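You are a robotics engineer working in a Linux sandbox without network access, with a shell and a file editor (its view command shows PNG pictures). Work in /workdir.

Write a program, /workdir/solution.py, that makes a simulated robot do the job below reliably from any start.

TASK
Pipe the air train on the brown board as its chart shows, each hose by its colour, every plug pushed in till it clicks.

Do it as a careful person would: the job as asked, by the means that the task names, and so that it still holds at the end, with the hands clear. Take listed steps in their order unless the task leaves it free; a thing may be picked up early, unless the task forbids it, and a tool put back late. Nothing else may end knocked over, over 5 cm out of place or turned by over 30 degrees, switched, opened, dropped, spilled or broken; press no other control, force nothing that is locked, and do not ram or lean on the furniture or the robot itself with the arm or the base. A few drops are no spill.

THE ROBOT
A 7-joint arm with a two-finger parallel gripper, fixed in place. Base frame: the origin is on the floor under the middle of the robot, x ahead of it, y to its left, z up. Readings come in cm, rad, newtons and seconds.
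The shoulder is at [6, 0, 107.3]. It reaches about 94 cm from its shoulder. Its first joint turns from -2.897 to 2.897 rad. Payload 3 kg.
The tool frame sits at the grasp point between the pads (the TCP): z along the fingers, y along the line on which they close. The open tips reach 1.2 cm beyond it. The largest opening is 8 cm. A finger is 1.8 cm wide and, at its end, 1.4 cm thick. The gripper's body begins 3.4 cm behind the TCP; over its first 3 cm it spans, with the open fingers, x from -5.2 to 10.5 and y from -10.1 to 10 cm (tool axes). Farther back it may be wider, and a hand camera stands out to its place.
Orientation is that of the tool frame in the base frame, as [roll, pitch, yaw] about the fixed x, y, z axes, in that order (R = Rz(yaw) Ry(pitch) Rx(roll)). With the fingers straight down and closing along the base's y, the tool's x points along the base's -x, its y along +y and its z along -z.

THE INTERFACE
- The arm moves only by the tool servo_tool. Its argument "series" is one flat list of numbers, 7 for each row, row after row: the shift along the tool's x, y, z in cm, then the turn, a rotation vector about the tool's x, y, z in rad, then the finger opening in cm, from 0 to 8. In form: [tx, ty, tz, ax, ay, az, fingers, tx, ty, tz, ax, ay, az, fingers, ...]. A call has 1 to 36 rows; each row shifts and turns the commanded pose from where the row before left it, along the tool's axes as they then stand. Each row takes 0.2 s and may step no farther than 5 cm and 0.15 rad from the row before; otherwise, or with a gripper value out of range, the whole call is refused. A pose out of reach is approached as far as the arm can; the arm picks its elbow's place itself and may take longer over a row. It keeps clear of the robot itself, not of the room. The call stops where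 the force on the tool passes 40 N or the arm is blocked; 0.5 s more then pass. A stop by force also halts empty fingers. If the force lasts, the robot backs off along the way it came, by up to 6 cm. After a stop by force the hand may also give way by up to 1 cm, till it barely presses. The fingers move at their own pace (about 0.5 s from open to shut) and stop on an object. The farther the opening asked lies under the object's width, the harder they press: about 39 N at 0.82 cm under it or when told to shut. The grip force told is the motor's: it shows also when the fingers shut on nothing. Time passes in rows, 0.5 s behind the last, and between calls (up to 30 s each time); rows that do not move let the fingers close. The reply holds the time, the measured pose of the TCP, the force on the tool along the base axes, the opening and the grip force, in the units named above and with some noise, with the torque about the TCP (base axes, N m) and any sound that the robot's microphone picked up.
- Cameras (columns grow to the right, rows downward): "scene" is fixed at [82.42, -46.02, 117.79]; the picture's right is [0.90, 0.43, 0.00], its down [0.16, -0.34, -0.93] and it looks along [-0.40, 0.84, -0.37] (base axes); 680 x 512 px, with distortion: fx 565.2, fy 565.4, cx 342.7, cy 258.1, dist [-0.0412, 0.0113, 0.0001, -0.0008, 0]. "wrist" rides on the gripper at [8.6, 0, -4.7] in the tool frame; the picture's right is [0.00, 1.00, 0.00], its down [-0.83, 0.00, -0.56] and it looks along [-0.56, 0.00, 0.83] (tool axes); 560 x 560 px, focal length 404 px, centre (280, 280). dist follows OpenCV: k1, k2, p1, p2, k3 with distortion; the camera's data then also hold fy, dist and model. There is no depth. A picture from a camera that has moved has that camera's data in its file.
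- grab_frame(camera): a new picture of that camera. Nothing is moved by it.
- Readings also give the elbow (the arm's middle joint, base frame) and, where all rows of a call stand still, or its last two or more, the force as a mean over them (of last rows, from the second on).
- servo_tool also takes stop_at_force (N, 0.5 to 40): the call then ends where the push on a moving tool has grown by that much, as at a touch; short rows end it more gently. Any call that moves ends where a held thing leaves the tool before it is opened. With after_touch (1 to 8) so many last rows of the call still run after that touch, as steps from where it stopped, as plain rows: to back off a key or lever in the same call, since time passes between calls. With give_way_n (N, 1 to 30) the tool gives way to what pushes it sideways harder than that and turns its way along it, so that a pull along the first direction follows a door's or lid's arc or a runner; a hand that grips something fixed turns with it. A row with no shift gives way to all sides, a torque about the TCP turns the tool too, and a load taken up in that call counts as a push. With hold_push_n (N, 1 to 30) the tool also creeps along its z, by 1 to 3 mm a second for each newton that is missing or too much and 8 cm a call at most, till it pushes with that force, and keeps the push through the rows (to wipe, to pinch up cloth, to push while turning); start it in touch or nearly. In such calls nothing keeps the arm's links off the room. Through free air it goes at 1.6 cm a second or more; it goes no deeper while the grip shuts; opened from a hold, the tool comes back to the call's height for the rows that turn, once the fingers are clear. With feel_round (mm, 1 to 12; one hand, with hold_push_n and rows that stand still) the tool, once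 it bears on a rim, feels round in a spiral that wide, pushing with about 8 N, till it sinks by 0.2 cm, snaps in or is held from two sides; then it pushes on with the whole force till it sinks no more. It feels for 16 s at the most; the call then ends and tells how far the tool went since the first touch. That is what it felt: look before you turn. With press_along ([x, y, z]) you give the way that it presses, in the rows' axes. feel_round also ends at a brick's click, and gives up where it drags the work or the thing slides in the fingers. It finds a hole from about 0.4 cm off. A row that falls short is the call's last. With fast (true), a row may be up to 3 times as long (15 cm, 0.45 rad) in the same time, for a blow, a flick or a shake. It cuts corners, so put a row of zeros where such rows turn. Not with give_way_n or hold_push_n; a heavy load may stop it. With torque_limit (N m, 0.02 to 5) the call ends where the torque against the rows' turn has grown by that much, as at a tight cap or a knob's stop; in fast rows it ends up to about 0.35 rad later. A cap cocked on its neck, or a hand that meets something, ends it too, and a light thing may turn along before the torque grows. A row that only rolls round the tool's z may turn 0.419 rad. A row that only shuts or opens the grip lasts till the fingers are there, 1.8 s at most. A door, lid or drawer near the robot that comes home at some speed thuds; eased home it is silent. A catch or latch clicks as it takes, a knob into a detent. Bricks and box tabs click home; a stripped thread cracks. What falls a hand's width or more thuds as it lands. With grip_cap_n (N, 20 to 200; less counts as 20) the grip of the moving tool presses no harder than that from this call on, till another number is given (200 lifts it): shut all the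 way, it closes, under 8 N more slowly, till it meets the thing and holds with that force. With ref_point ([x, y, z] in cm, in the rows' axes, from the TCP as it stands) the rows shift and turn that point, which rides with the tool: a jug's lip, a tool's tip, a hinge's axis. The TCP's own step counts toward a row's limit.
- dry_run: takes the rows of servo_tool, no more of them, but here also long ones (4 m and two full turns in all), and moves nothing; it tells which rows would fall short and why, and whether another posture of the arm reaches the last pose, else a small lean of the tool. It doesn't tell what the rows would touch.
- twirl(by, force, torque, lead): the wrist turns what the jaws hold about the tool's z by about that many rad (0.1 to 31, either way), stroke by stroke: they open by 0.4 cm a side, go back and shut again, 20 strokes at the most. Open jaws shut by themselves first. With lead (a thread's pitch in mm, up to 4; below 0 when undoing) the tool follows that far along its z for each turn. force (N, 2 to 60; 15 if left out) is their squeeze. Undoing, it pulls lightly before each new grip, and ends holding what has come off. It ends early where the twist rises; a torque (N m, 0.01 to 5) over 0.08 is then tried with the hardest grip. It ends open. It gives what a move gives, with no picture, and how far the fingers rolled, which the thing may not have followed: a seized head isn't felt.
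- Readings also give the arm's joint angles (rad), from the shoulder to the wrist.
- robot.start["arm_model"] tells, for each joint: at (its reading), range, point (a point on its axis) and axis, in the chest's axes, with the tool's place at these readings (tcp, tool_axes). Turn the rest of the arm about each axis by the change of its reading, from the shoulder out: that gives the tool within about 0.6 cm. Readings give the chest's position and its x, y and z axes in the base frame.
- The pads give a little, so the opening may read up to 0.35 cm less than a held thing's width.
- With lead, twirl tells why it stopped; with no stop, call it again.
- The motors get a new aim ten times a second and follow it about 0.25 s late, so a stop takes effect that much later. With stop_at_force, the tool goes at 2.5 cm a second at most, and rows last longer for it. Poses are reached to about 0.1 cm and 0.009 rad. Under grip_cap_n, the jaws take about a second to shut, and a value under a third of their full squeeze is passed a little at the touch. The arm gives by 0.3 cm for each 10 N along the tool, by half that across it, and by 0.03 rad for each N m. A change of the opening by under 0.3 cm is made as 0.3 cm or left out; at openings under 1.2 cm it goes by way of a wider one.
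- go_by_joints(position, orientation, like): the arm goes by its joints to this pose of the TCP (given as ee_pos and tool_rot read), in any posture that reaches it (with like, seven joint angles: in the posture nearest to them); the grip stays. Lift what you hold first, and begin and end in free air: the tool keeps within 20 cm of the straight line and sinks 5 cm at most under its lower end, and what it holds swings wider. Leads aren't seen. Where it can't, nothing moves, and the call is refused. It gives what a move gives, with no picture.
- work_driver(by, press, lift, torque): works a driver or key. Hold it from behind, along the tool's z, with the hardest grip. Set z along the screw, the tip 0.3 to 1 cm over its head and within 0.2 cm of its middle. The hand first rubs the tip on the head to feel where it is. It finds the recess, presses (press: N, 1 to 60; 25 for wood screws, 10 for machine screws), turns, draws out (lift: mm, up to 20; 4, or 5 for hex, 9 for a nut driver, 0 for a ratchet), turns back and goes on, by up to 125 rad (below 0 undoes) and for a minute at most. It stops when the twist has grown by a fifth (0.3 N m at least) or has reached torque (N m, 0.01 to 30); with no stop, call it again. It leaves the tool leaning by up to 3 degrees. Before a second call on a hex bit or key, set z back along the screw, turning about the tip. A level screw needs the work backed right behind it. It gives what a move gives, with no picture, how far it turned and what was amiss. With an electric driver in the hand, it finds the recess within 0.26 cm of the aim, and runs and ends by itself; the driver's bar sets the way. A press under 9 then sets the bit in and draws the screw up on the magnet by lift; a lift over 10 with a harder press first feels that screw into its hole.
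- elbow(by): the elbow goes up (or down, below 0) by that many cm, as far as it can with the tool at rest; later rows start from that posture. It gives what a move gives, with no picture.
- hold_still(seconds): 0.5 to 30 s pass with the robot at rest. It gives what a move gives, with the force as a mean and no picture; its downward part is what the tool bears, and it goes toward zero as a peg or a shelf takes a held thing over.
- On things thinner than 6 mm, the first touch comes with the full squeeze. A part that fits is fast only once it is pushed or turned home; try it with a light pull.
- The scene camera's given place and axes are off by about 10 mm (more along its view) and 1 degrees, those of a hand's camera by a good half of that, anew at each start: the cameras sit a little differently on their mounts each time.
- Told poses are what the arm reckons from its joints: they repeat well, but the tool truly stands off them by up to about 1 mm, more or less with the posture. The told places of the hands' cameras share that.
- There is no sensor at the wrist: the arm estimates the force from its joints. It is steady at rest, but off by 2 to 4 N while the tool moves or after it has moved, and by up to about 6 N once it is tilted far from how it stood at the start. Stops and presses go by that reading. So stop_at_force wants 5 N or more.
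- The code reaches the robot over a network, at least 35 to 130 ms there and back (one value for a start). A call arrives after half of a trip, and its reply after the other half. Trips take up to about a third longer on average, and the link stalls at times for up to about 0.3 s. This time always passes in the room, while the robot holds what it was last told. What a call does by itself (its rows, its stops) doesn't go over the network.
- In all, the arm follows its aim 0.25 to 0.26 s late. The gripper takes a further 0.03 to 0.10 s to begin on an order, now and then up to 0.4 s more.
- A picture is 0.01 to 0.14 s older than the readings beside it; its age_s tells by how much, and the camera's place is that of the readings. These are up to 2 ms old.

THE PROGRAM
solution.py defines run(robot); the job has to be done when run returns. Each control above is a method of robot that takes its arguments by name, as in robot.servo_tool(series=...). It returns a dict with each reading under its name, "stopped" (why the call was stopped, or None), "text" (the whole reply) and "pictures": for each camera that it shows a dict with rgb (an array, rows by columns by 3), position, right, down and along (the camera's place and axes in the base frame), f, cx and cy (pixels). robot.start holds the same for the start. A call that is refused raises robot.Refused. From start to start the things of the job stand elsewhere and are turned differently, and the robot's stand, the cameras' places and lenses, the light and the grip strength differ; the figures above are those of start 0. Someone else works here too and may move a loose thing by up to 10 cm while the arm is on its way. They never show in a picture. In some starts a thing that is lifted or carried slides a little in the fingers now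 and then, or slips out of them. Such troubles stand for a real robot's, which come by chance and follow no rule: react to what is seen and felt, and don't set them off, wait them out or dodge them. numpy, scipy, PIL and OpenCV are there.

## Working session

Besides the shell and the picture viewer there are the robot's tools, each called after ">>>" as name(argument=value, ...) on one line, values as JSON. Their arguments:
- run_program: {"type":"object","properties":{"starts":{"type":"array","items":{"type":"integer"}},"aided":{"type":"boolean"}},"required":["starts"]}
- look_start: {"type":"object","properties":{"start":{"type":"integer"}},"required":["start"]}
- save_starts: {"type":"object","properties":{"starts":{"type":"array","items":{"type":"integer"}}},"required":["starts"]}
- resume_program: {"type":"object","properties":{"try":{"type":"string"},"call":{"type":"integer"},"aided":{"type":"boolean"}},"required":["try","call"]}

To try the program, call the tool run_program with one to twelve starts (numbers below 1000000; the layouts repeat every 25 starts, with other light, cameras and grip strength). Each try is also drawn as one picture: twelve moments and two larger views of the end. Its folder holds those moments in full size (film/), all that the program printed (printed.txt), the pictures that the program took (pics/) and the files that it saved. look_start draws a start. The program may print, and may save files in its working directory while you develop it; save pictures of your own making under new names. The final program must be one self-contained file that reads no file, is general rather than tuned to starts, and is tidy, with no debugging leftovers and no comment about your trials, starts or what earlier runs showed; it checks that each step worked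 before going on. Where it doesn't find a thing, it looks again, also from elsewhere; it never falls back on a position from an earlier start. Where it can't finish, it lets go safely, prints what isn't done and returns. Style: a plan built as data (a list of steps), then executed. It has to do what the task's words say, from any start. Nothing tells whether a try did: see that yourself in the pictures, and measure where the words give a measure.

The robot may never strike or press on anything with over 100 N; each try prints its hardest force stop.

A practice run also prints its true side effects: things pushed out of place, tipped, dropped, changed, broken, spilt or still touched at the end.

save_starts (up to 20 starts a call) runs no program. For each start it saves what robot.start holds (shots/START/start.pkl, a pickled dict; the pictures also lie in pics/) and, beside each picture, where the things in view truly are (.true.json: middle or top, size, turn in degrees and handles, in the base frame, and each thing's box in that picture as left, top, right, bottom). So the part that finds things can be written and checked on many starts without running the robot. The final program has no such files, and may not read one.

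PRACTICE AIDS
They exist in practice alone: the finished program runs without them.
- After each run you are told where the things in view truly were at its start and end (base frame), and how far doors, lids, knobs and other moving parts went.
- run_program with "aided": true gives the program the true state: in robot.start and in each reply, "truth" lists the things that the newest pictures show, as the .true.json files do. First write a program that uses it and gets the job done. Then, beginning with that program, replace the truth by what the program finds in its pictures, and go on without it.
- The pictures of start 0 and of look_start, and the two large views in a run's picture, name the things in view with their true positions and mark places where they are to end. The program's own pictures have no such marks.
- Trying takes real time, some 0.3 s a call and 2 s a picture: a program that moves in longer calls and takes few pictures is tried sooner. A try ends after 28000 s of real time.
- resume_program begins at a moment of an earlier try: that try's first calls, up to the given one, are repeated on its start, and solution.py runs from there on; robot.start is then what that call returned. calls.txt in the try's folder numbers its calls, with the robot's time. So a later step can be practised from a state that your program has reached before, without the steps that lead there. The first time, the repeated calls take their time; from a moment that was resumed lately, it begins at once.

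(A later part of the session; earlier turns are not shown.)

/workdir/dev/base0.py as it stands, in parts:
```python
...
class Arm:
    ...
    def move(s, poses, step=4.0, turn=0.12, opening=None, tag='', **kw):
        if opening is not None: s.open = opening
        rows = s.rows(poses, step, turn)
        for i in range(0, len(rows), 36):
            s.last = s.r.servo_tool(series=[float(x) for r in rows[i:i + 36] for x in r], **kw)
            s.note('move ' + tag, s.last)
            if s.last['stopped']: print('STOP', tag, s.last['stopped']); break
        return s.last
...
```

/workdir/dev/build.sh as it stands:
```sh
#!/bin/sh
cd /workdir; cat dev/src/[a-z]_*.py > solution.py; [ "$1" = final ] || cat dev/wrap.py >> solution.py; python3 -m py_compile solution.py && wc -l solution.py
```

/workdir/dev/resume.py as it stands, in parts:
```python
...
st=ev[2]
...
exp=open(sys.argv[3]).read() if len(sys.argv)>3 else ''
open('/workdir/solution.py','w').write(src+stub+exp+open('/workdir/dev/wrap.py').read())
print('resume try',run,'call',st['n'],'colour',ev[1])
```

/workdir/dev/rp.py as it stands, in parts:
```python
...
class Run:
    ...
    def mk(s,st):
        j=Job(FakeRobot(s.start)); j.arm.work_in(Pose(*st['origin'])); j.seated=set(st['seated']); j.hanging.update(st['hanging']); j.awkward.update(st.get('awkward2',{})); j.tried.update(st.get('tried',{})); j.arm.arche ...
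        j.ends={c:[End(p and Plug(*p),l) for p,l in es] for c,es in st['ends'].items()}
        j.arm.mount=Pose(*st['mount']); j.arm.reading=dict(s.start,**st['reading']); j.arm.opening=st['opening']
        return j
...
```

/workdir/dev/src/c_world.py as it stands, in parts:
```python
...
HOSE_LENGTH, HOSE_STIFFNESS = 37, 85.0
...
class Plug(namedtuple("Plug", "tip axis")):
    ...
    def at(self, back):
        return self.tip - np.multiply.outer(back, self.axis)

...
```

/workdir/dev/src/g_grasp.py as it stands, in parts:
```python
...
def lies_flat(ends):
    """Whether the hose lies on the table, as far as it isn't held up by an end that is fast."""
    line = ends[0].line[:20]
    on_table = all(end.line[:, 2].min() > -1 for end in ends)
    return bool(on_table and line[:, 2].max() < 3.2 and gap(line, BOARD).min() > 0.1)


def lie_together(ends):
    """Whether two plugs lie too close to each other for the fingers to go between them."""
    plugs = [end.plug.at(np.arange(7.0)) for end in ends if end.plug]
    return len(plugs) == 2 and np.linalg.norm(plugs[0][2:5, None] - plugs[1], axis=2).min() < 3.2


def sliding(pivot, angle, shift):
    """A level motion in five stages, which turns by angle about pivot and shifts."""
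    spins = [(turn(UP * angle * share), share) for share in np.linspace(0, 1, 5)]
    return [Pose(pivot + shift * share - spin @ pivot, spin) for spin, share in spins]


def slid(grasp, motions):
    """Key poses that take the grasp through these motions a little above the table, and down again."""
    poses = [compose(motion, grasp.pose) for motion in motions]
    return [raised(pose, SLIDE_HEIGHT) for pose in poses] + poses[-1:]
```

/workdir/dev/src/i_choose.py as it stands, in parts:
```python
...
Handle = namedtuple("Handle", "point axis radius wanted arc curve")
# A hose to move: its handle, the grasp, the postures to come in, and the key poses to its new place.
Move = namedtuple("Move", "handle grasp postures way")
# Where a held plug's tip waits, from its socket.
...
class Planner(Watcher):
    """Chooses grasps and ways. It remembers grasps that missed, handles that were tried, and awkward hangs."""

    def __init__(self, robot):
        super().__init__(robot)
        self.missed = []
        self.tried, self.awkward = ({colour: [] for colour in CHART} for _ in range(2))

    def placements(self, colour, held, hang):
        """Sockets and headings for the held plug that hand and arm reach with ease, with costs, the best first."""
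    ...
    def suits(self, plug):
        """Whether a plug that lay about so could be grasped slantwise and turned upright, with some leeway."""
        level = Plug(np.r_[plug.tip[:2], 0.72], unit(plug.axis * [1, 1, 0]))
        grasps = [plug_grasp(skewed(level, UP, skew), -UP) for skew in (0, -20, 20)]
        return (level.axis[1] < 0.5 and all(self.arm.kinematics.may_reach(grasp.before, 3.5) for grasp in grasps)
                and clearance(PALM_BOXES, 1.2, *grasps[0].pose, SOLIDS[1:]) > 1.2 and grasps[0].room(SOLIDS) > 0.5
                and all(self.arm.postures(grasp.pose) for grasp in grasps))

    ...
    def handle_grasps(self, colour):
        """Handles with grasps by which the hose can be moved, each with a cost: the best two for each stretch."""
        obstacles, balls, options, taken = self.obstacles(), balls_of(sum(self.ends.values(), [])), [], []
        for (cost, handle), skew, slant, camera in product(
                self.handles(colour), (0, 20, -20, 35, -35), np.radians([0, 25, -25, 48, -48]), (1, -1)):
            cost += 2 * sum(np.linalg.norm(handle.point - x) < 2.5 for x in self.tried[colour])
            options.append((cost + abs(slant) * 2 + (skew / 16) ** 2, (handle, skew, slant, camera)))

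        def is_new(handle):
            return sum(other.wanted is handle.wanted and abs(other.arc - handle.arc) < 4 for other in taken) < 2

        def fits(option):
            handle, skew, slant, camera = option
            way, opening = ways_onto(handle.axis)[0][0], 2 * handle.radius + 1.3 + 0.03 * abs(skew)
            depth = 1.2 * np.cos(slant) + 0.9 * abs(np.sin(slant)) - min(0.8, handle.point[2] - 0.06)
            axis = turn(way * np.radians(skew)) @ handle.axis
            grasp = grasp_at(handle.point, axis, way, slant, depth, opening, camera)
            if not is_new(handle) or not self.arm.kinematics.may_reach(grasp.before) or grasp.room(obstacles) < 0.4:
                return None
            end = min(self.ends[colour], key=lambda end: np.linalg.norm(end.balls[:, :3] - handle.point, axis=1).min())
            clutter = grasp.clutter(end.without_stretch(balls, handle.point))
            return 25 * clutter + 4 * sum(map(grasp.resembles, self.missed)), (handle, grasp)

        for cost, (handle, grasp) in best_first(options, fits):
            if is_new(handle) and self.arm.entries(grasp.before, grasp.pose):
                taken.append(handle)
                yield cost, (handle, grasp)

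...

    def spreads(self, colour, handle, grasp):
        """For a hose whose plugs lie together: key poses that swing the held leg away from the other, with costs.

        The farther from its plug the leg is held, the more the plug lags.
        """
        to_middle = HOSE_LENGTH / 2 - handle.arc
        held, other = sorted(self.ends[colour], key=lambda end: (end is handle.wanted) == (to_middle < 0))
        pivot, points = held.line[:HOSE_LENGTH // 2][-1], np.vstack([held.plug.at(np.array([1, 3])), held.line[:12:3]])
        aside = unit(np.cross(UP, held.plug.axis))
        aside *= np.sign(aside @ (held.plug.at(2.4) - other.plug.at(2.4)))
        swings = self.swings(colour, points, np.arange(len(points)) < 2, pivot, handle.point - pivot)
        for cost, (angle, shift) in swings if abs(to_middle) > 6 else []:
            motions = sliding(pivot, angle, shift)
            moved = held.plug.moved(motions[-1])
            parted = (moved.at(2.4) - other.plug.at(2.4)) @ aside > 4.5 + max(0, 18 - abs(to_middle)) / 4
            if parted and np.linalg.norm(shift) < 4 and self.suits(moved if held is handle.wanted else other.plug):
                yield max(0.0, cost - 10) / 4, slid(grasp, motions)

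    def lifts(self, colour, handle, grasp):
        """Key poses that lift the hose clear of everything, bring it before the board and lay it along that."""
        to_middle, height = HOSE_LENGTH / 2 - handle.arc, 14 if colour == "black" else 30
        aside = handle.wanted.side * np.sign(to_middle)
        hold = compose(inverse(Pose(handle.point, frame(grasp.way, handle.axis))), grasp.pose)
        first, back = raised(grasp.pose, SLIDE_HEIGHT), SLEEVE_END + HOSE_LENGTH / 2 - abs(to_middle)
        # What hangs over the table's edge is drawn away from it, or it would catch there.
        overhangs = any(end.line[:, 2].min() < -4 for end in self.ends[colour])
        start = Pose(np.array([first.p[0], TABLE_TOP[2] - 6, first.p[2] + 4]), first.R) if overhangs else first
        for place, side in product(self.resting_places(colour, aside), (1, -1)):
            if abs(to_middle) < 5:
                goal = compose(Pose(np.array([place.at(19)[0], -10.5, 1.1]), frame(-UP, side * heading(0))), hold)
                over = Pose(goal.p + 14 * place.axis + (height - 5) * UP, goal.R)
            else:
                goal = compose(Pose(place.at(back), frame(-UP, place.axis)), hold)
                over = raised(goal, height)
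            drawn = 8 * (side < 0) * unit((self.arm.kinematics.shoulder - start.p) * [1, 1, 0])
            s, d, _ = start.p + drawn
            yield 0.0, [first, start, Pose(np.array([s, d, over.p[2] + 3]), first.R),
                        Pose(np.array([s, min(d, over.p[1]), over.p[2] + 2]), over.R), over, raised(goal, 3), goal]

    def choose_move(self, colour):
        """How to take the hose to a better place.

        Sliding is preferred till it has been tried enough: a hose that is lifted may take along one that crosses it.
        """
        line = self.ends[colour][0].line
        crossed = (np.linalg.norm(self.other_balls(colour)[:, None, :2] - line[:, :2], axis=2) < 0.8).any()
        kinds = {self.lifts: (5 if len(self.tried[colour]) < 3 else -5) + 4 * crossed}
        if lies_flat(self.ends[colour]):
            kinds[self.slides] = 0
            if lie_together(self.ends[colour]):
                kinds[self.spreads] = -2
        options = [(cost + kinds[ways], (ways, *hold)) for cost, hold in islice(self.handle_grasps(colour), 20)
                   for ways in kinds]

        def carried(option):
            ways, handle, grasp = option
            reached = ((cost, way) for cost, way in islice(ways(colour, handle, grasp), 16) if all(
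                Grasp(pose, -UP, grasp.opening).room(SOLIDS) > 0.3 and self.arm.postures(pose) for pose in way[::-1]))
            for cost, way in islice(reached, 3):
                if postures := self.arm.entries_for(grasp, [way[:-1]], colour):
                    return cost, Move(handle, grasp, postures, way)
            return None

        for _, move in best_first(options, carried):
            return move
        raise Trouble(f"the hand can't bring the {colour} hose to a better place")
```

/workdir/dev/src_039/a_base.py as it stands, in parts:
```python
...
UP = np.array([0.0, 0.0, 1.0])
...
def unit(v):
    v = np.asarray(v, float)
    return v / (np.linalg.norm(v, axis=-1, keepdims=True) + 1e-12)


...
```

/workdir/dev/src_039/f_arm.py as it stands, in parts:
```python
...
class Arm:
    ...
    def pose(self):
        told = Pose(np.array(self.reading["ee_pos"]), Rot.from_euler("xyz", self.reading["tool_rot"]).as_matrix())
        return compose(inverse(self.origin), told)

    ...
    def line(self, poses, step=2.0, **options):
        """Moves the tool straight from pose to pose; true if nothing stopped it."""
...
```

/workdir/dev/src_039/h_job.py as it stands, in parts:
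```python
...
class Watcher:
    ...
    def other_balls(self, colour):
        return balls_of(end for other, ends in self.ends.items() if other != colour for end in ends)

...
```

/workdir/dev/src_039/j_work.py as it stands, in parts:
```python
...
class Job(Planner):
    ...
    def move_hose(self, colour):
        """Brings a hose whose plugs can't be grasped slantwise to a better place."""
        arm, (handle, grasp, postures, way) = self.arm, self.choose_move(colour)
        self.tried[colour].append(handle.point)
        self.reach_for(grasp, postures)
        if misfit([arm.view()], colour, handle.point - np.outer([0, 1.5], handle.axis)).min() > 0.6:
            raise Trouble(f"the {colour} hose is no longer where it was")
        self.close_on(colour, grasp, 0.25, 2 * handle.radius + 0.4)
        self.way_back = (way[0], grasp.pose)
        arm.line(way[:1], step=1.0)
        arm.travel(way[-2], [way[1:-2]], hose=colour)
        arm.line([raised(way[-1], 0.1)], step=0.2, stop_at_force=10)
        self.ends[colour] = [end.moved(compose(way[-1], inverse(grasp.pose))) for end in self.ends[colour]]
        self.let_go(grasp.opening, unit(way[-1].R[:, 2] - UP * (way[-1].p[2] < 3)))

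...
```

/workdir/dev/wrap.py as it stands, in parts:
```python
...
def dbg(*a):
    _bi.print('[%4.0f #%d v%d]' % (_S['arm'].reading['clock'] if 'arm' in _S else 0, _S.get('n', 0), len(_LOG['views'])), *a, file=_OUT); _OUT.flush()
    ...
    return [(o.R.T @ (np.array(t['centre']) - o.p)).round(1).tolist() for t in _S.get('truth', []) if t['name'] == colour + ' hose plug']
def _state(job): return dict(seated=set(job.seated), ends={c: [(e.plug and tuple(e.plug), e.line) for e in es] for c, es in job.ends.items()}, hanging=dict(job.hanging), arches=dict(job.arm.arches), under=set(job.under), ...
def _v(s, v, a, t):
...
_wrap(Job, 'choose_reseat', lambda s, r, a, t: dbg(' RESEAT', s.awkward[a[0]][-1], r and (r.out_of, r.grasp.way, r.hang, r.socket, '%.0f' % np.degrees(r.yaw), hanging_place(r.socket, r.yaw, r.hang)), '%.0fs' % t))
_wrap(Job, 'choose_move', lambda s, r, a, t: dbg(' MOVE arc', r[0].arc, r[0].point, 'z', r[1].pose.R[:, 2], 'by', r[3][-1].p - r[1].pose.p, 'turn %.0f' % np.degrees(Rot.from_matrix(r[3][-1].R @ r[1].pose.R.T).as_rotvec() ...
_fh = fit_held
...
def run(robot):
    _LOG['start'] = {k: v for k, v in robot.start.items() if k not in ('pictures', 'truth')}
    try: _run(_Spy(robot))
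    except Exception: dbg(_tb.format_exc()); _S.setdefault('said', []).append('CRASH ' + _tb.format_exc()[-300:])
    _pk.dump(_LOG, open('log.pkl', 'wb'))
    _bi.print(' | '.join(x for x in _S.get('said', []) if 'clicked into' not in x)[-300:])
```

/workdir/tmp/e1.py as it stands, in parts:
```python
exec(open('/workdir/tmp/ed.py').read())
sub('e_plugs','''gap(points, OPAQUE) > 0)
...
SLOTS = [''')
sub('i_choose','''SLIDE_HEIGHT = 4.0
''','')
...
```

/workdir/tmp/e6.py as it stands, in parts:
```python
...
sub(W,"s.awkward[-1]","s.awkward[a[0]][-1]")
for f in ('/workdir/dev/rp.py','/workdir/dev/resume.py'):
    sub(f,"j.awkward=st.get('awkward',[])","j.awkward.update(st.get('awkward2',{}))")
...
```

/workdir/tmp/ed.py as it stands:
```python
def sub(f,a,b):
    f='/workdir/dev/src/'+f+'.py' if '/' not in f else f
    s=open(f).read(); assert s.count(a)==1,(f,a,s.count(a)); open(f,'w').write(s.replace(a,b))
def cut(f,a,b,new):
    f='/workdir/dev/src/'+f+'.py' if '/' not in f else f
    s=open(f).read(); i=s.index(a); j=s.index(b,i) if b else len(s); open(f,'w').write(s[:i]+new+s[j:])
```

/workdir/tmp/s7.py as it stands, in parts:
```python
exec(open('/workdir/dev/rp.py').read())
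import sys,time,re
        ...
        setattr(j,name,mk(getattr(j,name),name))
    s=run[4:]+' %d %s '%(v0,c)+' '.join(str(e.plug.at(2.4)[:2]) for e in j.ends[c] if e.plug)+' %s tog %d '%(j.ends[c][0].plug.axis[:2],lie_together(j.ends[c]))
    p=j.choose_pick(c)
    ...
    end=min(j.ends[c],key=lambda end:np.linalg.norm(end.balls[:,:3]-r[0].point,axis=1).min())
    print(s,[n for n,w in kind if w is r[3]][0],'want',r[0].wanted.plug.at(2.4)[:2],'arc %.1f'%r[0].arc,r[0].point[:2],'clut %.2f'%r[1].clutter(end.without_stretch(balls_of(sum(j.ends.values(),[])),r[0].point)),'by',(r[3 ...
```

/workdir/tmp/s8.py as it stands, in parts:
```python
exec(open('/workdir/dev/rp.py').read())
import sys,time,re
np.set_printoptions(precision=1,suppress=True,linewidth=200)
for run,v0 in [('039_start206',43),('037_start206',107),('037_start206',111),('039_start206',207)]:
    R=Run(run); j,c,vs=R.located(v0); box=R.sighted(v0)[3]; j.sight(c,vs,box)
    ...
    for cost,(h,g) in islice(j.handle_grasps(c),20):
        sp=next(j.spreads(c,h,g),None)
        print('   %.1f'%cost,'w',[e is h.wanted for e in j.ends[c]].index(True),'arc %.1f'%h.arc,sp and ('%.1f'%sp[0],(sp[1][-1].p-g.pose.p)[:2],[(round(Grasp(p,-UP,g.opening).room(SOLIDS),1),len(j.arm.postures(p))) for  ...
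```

```bash
cd /workdir && cat > tmp/e2.py <<'E'
exec(open('/workdir/tmp/ed.py').read())
cut('i_choose','''    def spreads(self''','''    def lifts(self''','''    def spreads(self, colour, handle, grasp):
        """For a hose whose plugs lie together: key poses that swing the held leg away from the other, with costs.

        The farther from its plug the leg is held, the more the plug lags.
        """
        held, other = sorted(self.ends[colour], key=lambda end: np.linalg.norm(end.line[:13] - handle.point, axis=1).min())
        arc = min(handle.arc, HOSE_LENGTH - handle.arc)
        points, left = np.vstack([held.plug.at(np.array([1, 3])), held.line[:9:4]]), unit(np.cross(UP, held.plug.axis))
        side = np.sign(left @ (held.plug.at(2.4) - other.plug.at(2.4)))
        swings = self.swings(colour, points, np.arange(len(points)) < 2, handle.point, side * left) if arc < 13 else []
        for cost, (angle, shift) in swings:
            motions = sliding(handle.point, angle, shift)
            moved = held.plug.moved(motions[-1])
            parted = side * left @ (moved.at(2.4) - other.plug.at(2.4)) - 0.12 * arc
            if 4.8 < parted < 7 and -0.01 < side * angle < 0.45:
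                awkward = not self.suits(moved if held is handle.wanted else other.plug)
                yield max(0.0, cost - 10) / 4 + 6 * awkward, slid(grasp, motions)

''')
cut('i_choose','''        """How to take the hose to a better place.''','''        def carried(option)''','''        """How to take the hose to a better place, in a way that hasn't been tried too often.

        Lifting comes last: a hose that is lifted may take along one that crosses it.
        """
        ends = self.ends[colour]
        crossed = (np.linalg.norm(self.other_balls(colour)[:, None, :2] - ends[0].line[:, :2], axis=2) < 0.8).any()
        kinds = [(5 + 4 * crossed, self.lifts), *[(0, self.slides)] * lies_flat(ends),
                 *[(-2, self.spreads)] * (lies_flat(ends) and lie_together(ends))]
        options = [(cost + extra + 3.5 * sum(move.kind == kind for move in self.tried[colour]), (kind, *hold))
                   for cost, hold in islice(self.handle_grasps(colour), 20) for extra, kind in kinds]

''')
sub('i_choose','''            ways, handle, grasp = option
            reached = ((cost, way) for cost, way in islice(ways(colour''','''            kind, handle, grasp = option
            reached = ((cost, way) for cost, way in islice(kind(colour''')
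sub('i_choose','Move(handle, grasp, postures, way)','Move(kind, handle, grasp, postures, way)')
sub('i_choose','''# A hose to move: its handle, the grasp, the postures to come in, and the key poses to its new place.
Move = namedtuple("Move", "handle grasp postures way")''','''# A hose to move: how, by which handle and grasp, the postures to come in, and the key poses to its new place.
Move = namedtuple("Move", "kind handle grasp postures way")''')
sub('i_choose','np.linalg.norm(handle.point - x) < 2.5 for x in self.tried[colour])','np.linalg.norm(handle.point - move.handle.point) < 2.5 for move in self.tried[colour])')
sub('i_choose','handles that were tried','moves that were tried')
sub('j_work','''        arm, (handle, grasp, postures, way) = self.arm, self.choose_move(colour)
        self.tried[colour].append(handle.point)
''','''        self.tried[colour].append(self.choose_move(colour))
        arm, (_, handle, grasp, postures, way) = self.arm, self.tried[colour][-1]
''')
sub('g_grasp','return len(plugs) == 2 and np.linalg.norm(plugs[0][2:5, None] - plugs[1], axis=2).min() < 3.2','return len(plugs) == 2 and bool(np.linalg.norm(plugs[0][2:5, None] - plugs[1], axis=2).min() < 3.2)')
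sub('/workdir/dev/wrap.py',"tried={c: list(x) for c, x in job.tried.items()}","tried2={c: [(m.kind.__name__, m.handle.point) for m in x] for c, x in job.tried.items()}")
sub('/workdir/dev/wrap.py',"""dbg(' MOVE arc', r[0].arc, r[0].point, 'z', r[1].pose.R[:, 2], 'by', r[3][-1].p - r[1].pose.p, 'turn %.0f' % np.degrees(Rot.from_matrix(r[3][-1].R @ r[1].pose.R.T).as_rotvec()[2]), 'top %.0f' % max(x.p[2] for x in r[3]), '%.0fs' % t))""","""dbg(' MOVE', r.kind.__name__, 'arc %.1f' % r.handle.arc, r.handle.point, 'by', r.way[-1].p - r.grasp.pose.p, 'turn %.0f' % np.degrees(Rot.from_matrix(r.way[-1].R @ r.grasp.pose.R.T).as_rotvec()[2]), '%.0fs' % t))""")
sub('/workdir/dev/rp.py',"j.tried.update(st.get('tried',{}));","j.tried.update({c:[Move(getattr(j,k),Handle(p,*[0]*5),0,0,0) for k,p in x] for c,x in (st.get('tried2') or {c:[(['slides','lifts'][i%2],p) for i,p in enumerate(x)] for c,x in st.get('tried',{}).items()}).items()});")
s=open('/workdir/tmp/s7.py').read()
a=s.index("    kind=[]"); b=s.index("    s=run[4:]")
s=s[:a]+s[b:]
s=s.replace("[n for n,w in kind if w is r[3]][0]","r.kind.__name__").replace("r[0]","r.handle").replace("r[1]","r.grasp").replace("r[3]","r.way")
open('/workdir/tmp/s7.py','w').write(s)
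E
python tmp/e2.py && dev/build.sh && grep -n "tried" dev/resume.py; (OMP_NUM_THREADS=1 python tmp/s7.py 0 > tmp/s7_0.log 2>&1 &); OMP_NUM_THREADS=1 python tmp/s7.py 1 > tmp/s7_1.log 2>&1; sleep 15; cat tmp/s7_?.log
```

```text
2060 solution.py
12:    st=_ST; j=Job(robot); j.arm.work_in(Pose(*st['origin'])); j.seated=set(st['seated']); j.hanging.update(st['hanging']); j.awkward.update(st.get('awkward2',{})); j.tried.update(st.get('tried',{})); j.arm.arches={'black':PUMP_OUTLET+[[-1,0,3],[-3,0,4]],**st['arches']}; j.under=st['under']
start206 35 yellow [ 38.6 -12.2] [ 38.6 -10.5] [-0.9  0.4] tog 1  spreads want [ 38.6 -12.2] arc 8.0 [ 46.6 -18.1] clut 0.00 by [-1.1 -0.8] turn 18 4 9s
start206 43 yellow [ 22.5 -14.1] [ 21.2 -12.9] [0.9 0.4] tog 1  lifts want [ 22.5 -14.1] arc 10.0 [ 10.5 -15.7] clut 0.00 by [-0.3  0.7] turn 7 4 16s
start206 199 blue [ 53.6 -13.3] [ 55.  -11.9] [ 0.8 -0.6] tog 1  spreads want [ 53.6 -13.3] arc 27.0 [49.4 -1.8] clut 0.00 by [-0.9  0.4] turn 24 2 9s
start206 207 blue [42. -8.] [42.  -6.1] [-0.8 -0.6] tog 1  spreads want [42. -8.] arc 2.0 [45.3 -5.2] clut 0.00 by [ 2.3 -1.9] turn 12 4 10s
start206 103 blue [ 53.5 -13.4] [ 54.7 -12.1] [ 0.8 -0.6] tog 1  spreads want [ 53.5 -13.4] arc 9.0 [46.9 -4.2] clut 0.02 by [-3.5 -2.2] turn -6 2 7s
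start206 111 blue [ 43.7 -11.9] [42.8 -9.7] [-1.  -0.2] tog 1  spreads want [ 43.7 -11.9] arc 2.0 [ 48.2 -10.8] clut 0.00 by [ 0.7 -1.9] turn 12 3 8s
start219 67 blue [46.2 -9.5] [45.4 -7.4] [-0.8 -0.6] tog 1  spreads want [46.2 -9.5] arc 4.0 [50.8 -5.5] clut 0.00 by [ 0.9 -0.4] turn 24 2 9s
start304 45 green [ 63.3 -13.9] [ 65.3 -13.3] [ 0.3 -1. ] tog 1  spreads want [ 65.3 -13.3] arc -4.1 [ 66.4 -14.6] clut 0.00 by [2.8 1.5] turn 6 3 9s
start24 59 blue [45.4 -9.8] [43.4 -8.7] [ 0.2 -1. ] tog 1  slides want [45.4 -9.8] arc -4.1 [ 45.8 -11.5] clut 0.00 by [ 7.6 -4.6] turn 18 2 10s
start29 22 red [  4.3 -16. ] [  6.  -14.6] [ 1.  -0.3] tog 1  lifts want [  6.  -14.6] arc -4.1 [  7.5 -15.5] clut 0.00 by [33.2  0.5] turn -152 3 11s
start107 67 blue [49.1 -1.3] [50.7 -4. ] [-0.5 -0.8] tog 1  slides want [50.7 -4. ] arc 2.0 [53.5 -0.6] clut 0.00 by [-3.  -8.7] turn 6 2 7s
start108 63 blue [ 34.7 -16. ] [ 37.7 -16.7] [-0.5 -0.8] tog 1  slides want [ 37.7 -16.7] arc 2.0 [ 40.4 -13.3] clut 0.00 by [17.9  5.8] turn 84 1 6s
start206 39 yellow [ 38.6 -12.1] [ 38.7 -10.4] [-0.9  0.4] tog 1  spreads want [ 38.6 -12.1] arc 9.0 [ 47.1 -18.8] clut 0.00 by [0. 0.] turn 24 4 9s
start206 47 yellow [ 22.1 -14. ] [ 20.6 -16.3] [0.9 0.4] tog 1  PICK [ 22.1 -14.    0.8] 4 7s
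start206 203 blue [ 42.7 -10.2] [43.7 -8.2] [-0.9 -0.4] tog 1  spreads want [ 42.7 -10.2] arc 28.0 [55.3 -9.6] clut 0.00 by [ 1.4 -0.2] turn 18 4 11s
start206 35 yellow [ 40.  -11.4] [40.  -9.8] [-0.9  0.4] tog 1  spreads want [ 40.  -11.4] arc 8.0 [ 48.3 -16.8] clut 0.00 by [-1.1 -0.9] turn 18 4 9s
start206 107 blue [ 43.3 -11.8] [ 42.8 -10.3] [-1.  -0.1] tog 1  spreads want [ 42.8 -10.3] arc 10.0 [54.7 -8.8] clut 0.00 by [1.1 0.9] turn -24 3 8s
start219 49 green [ 23.  -15.9] [ 22.3 -13.3] [ 1. -0.] tog 1  lifts want [ 23.  -15.9] arc 2.0 [ 18.4 -15.6] clut 0.00 by [-0.2  0.6] turn 6 3 11s
start303 49 blue [ 47.8 -15.7] [ 50.7 -15.6] [ 0.4 -0.9] tog 1  spreads want [ 50.7 -15.6] arc 30.0 [44.  -7.6] clut 0.00 by [-0.  1.] turn -24 2 12s
start22 67 blue [43.3 -0.6] [45.7 -1.4] [ 0.1 -1. ] tog 1  slides want [45.7 -1.4] arc -4.1 [45.6 -3.1] clut 0.00 by [ 10.  -11.3] turn 18 2 9s
start21 77 blue [ 46.9 -14.3] [ 48.8 -15. ] [ 0.2 -1. ] tog 1  spreads want [ 48.8 -15. ] arc 4.0 [49.  -8.8] clut 0.00 by [1.7 1.5] turn 18 2 12s
start56 79 blue [ 43. -10.] [43.6 -8.3] [-0.9  0.5] tog 1  spreads want [ 43. -10.] arc 9.0 [ 53.8 -12.2] clut 0.00 by [-1.   0.1] turn 24 2 6s
start108 45 green [ 55.9 -12.7] [ 58.2 -12.4] [ 0.5 -0.8] tog 1  spreads want [ 58.2 -12.4] arc 3.0 [56.2 -7.4] clut 0.00 by [0.7 0.7] turn 24 2 5s
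start114 80 blue [ 46.6 -12. ] [46.2 -9.2] [-0.7 -0.7] tog 1  spreads want [ 46.6 -12. ] arc -3.3 [ 45.9 -12.6] clut 0.00 by [ 2.6 -1.5] turn 18 3 6s
```

```bash
cd /workdir && sed -i "s/for run,v0 in \[.*/for run,v0 in [('039_start206',43),('037_start219',49),('028_start29',22)]:/" tmp/s8.py && sed -i "s/'%.1f'%sp\[0\],/'%.1f %.0f'%(sp[0],np.degrees(Rot.from_matrix(sp[1][-1].R@g.pose.R.T).as_rotvec()[2])),/" tmp/s8.py && python tmp/s8.py | grep -v None
```

```text
039_start206 43 tried 3 suits [True, np.False_] [0. 2.] flat True  [ 20.3 -15.1  15.5 -16.1  10.5 -15.7   5.5 -15.4   3.1 -11.9   7.6 -11.2  12.1 -13.2  17.1 -13.6]
   7.4 w 1 arc 8.0 ('6.0 24', array([0.8, 0.6]), [(np.float64(-1.3), 6), (np.float64(-1.3), 6)])
   7.5 w 1 arc 7.0 ('6.0 24', array([0.8, 0.6]), [(np.float64(-1.0), 6), (np.float64(-0.9), 6)])
   7.9 w 0 arc 29.0 ('0.0 24', array([0.8, 0.6]), [(np.float64(-1.0), 6), (np.float64(-1.0), 6)])
   7.9 w 0 arc 29.0 ('0.0 24', array([0.8, 0.6]), [(np.float64(-1.0), 5), (np.float64(-1.0), 5)])
   9.2 w 1 arc 11.0 ('6.0 24', array([-0.8, -0.6]), [(np.float64(-0.6), 7), (np.float64(-0.6), 8)])
   10.8 w 0 arc 25.0 ('0.0 24', array([ 0.6, -0.8]), [(np.float64(-0.4), 6), (np.float64(-0.3), 6)])
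   11.5 w 1 arc 12.0 ('6.0 24', array([ 0.6, -0.8]), [(np.float64(-0.6), 6), (np.float64(-0.6), 6)])
037_start219 49 tried 1 suits [True, np.False_] [0.  1.7] flat True  [ 20.4 -15.8  15.4 -15.3  10.5 -15.2   5.5 -14.9   4.  -10.9   8.7 -10.2  13.6 -11.2  18.5 -12.4]
   6.4 w 1 arc 2.0 ('6.0 24', array([-0.2,  1. ]), [(np.float64(-0.8), 5), (np.float64(-1.3), 5)])
   6.4 w 1 arc 2.0 ('6.0 24', array([-0.2,  1. ]), [(np.float64(-0.8), 5), (np.float64(-1.3), 5)])
028_start29 22 tried 0 suits [np.False_, np.False_] [3.5 0. ] flat True  [  2.  -15.3  -2.8 -14.   -7.8 -13.2 -12.5 -11.6 -11.6  -7.8  -6.8  -8.8  -2.1 -10.6   2.4 -12.6]
   5.4 w 1 arc -4.1 ('6.0 18', array([0.5, 3. ]), [(np.float64(-0.5), 6), (np.float64(-0.4), 5)])
   5.4 w 1 arc -4.1 ('6.0 18', array([0.5, 3. ]), [(np.float64(-0.5), 2), (np.float64(-0.4), 2)])
   5.4 w 1 arc 5.0 ('6.0 24', array([ 1. , -0.1]), [(np.float64(-0.7), 4), (np.float64(-1.1), 4)])
   5.4 w 1 arc 5.0 ('6.0 24', array([ 1. , -0.1]), [(np.float64(-0.7), 4), (np.float64(-1.1), 3)])
   9.7 w 1 arc 9.0 ('6.0 24', array([ 0.9, -1.1]), [(np.float64(-0.5), 3), (np.float64(-1.0), 3)])
   9.7 w 1 arc 9.0 ('6.0 24', array([ 0.9, -1.1]), [(np.float64(-0.5), 3), (np.float64(-1.0), 4)])
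```

```bash
cd /workdir && python - <<'E'
exec(open('/workdir/tmp/ed.py').read())
sub('/workdir/dev/resume.py',"j.tried.update(st.get('tried',{}));","j.tried.update({c:[Move(getattr(j,k),Handle(p,*[0]*5),0,0,0) for k,p in x] for c,x in st.get('tried2',{}).items()});")
sub('i_choose','''        held, other = sorted(self.ends[colour], key=lambda end: np.linalg.norm(end.line[:13] - handle.point, axis=1).min())
        arc = min(handle.arc, HOSE_LENGTH - handle.arc)
''','''        ends, arc = self.ends[colour], min(handle.arc, HOSE_LENGTH - handle.arc)
        held, other = sorted(ends, key=lambda end: (end is handle.wanted) != (arc == handle.arc))
''')
E
dev/build.sh final && python tmp/lint.py; dev/build.sh
```

```text
1960 solution.py
2060 solution.py
```

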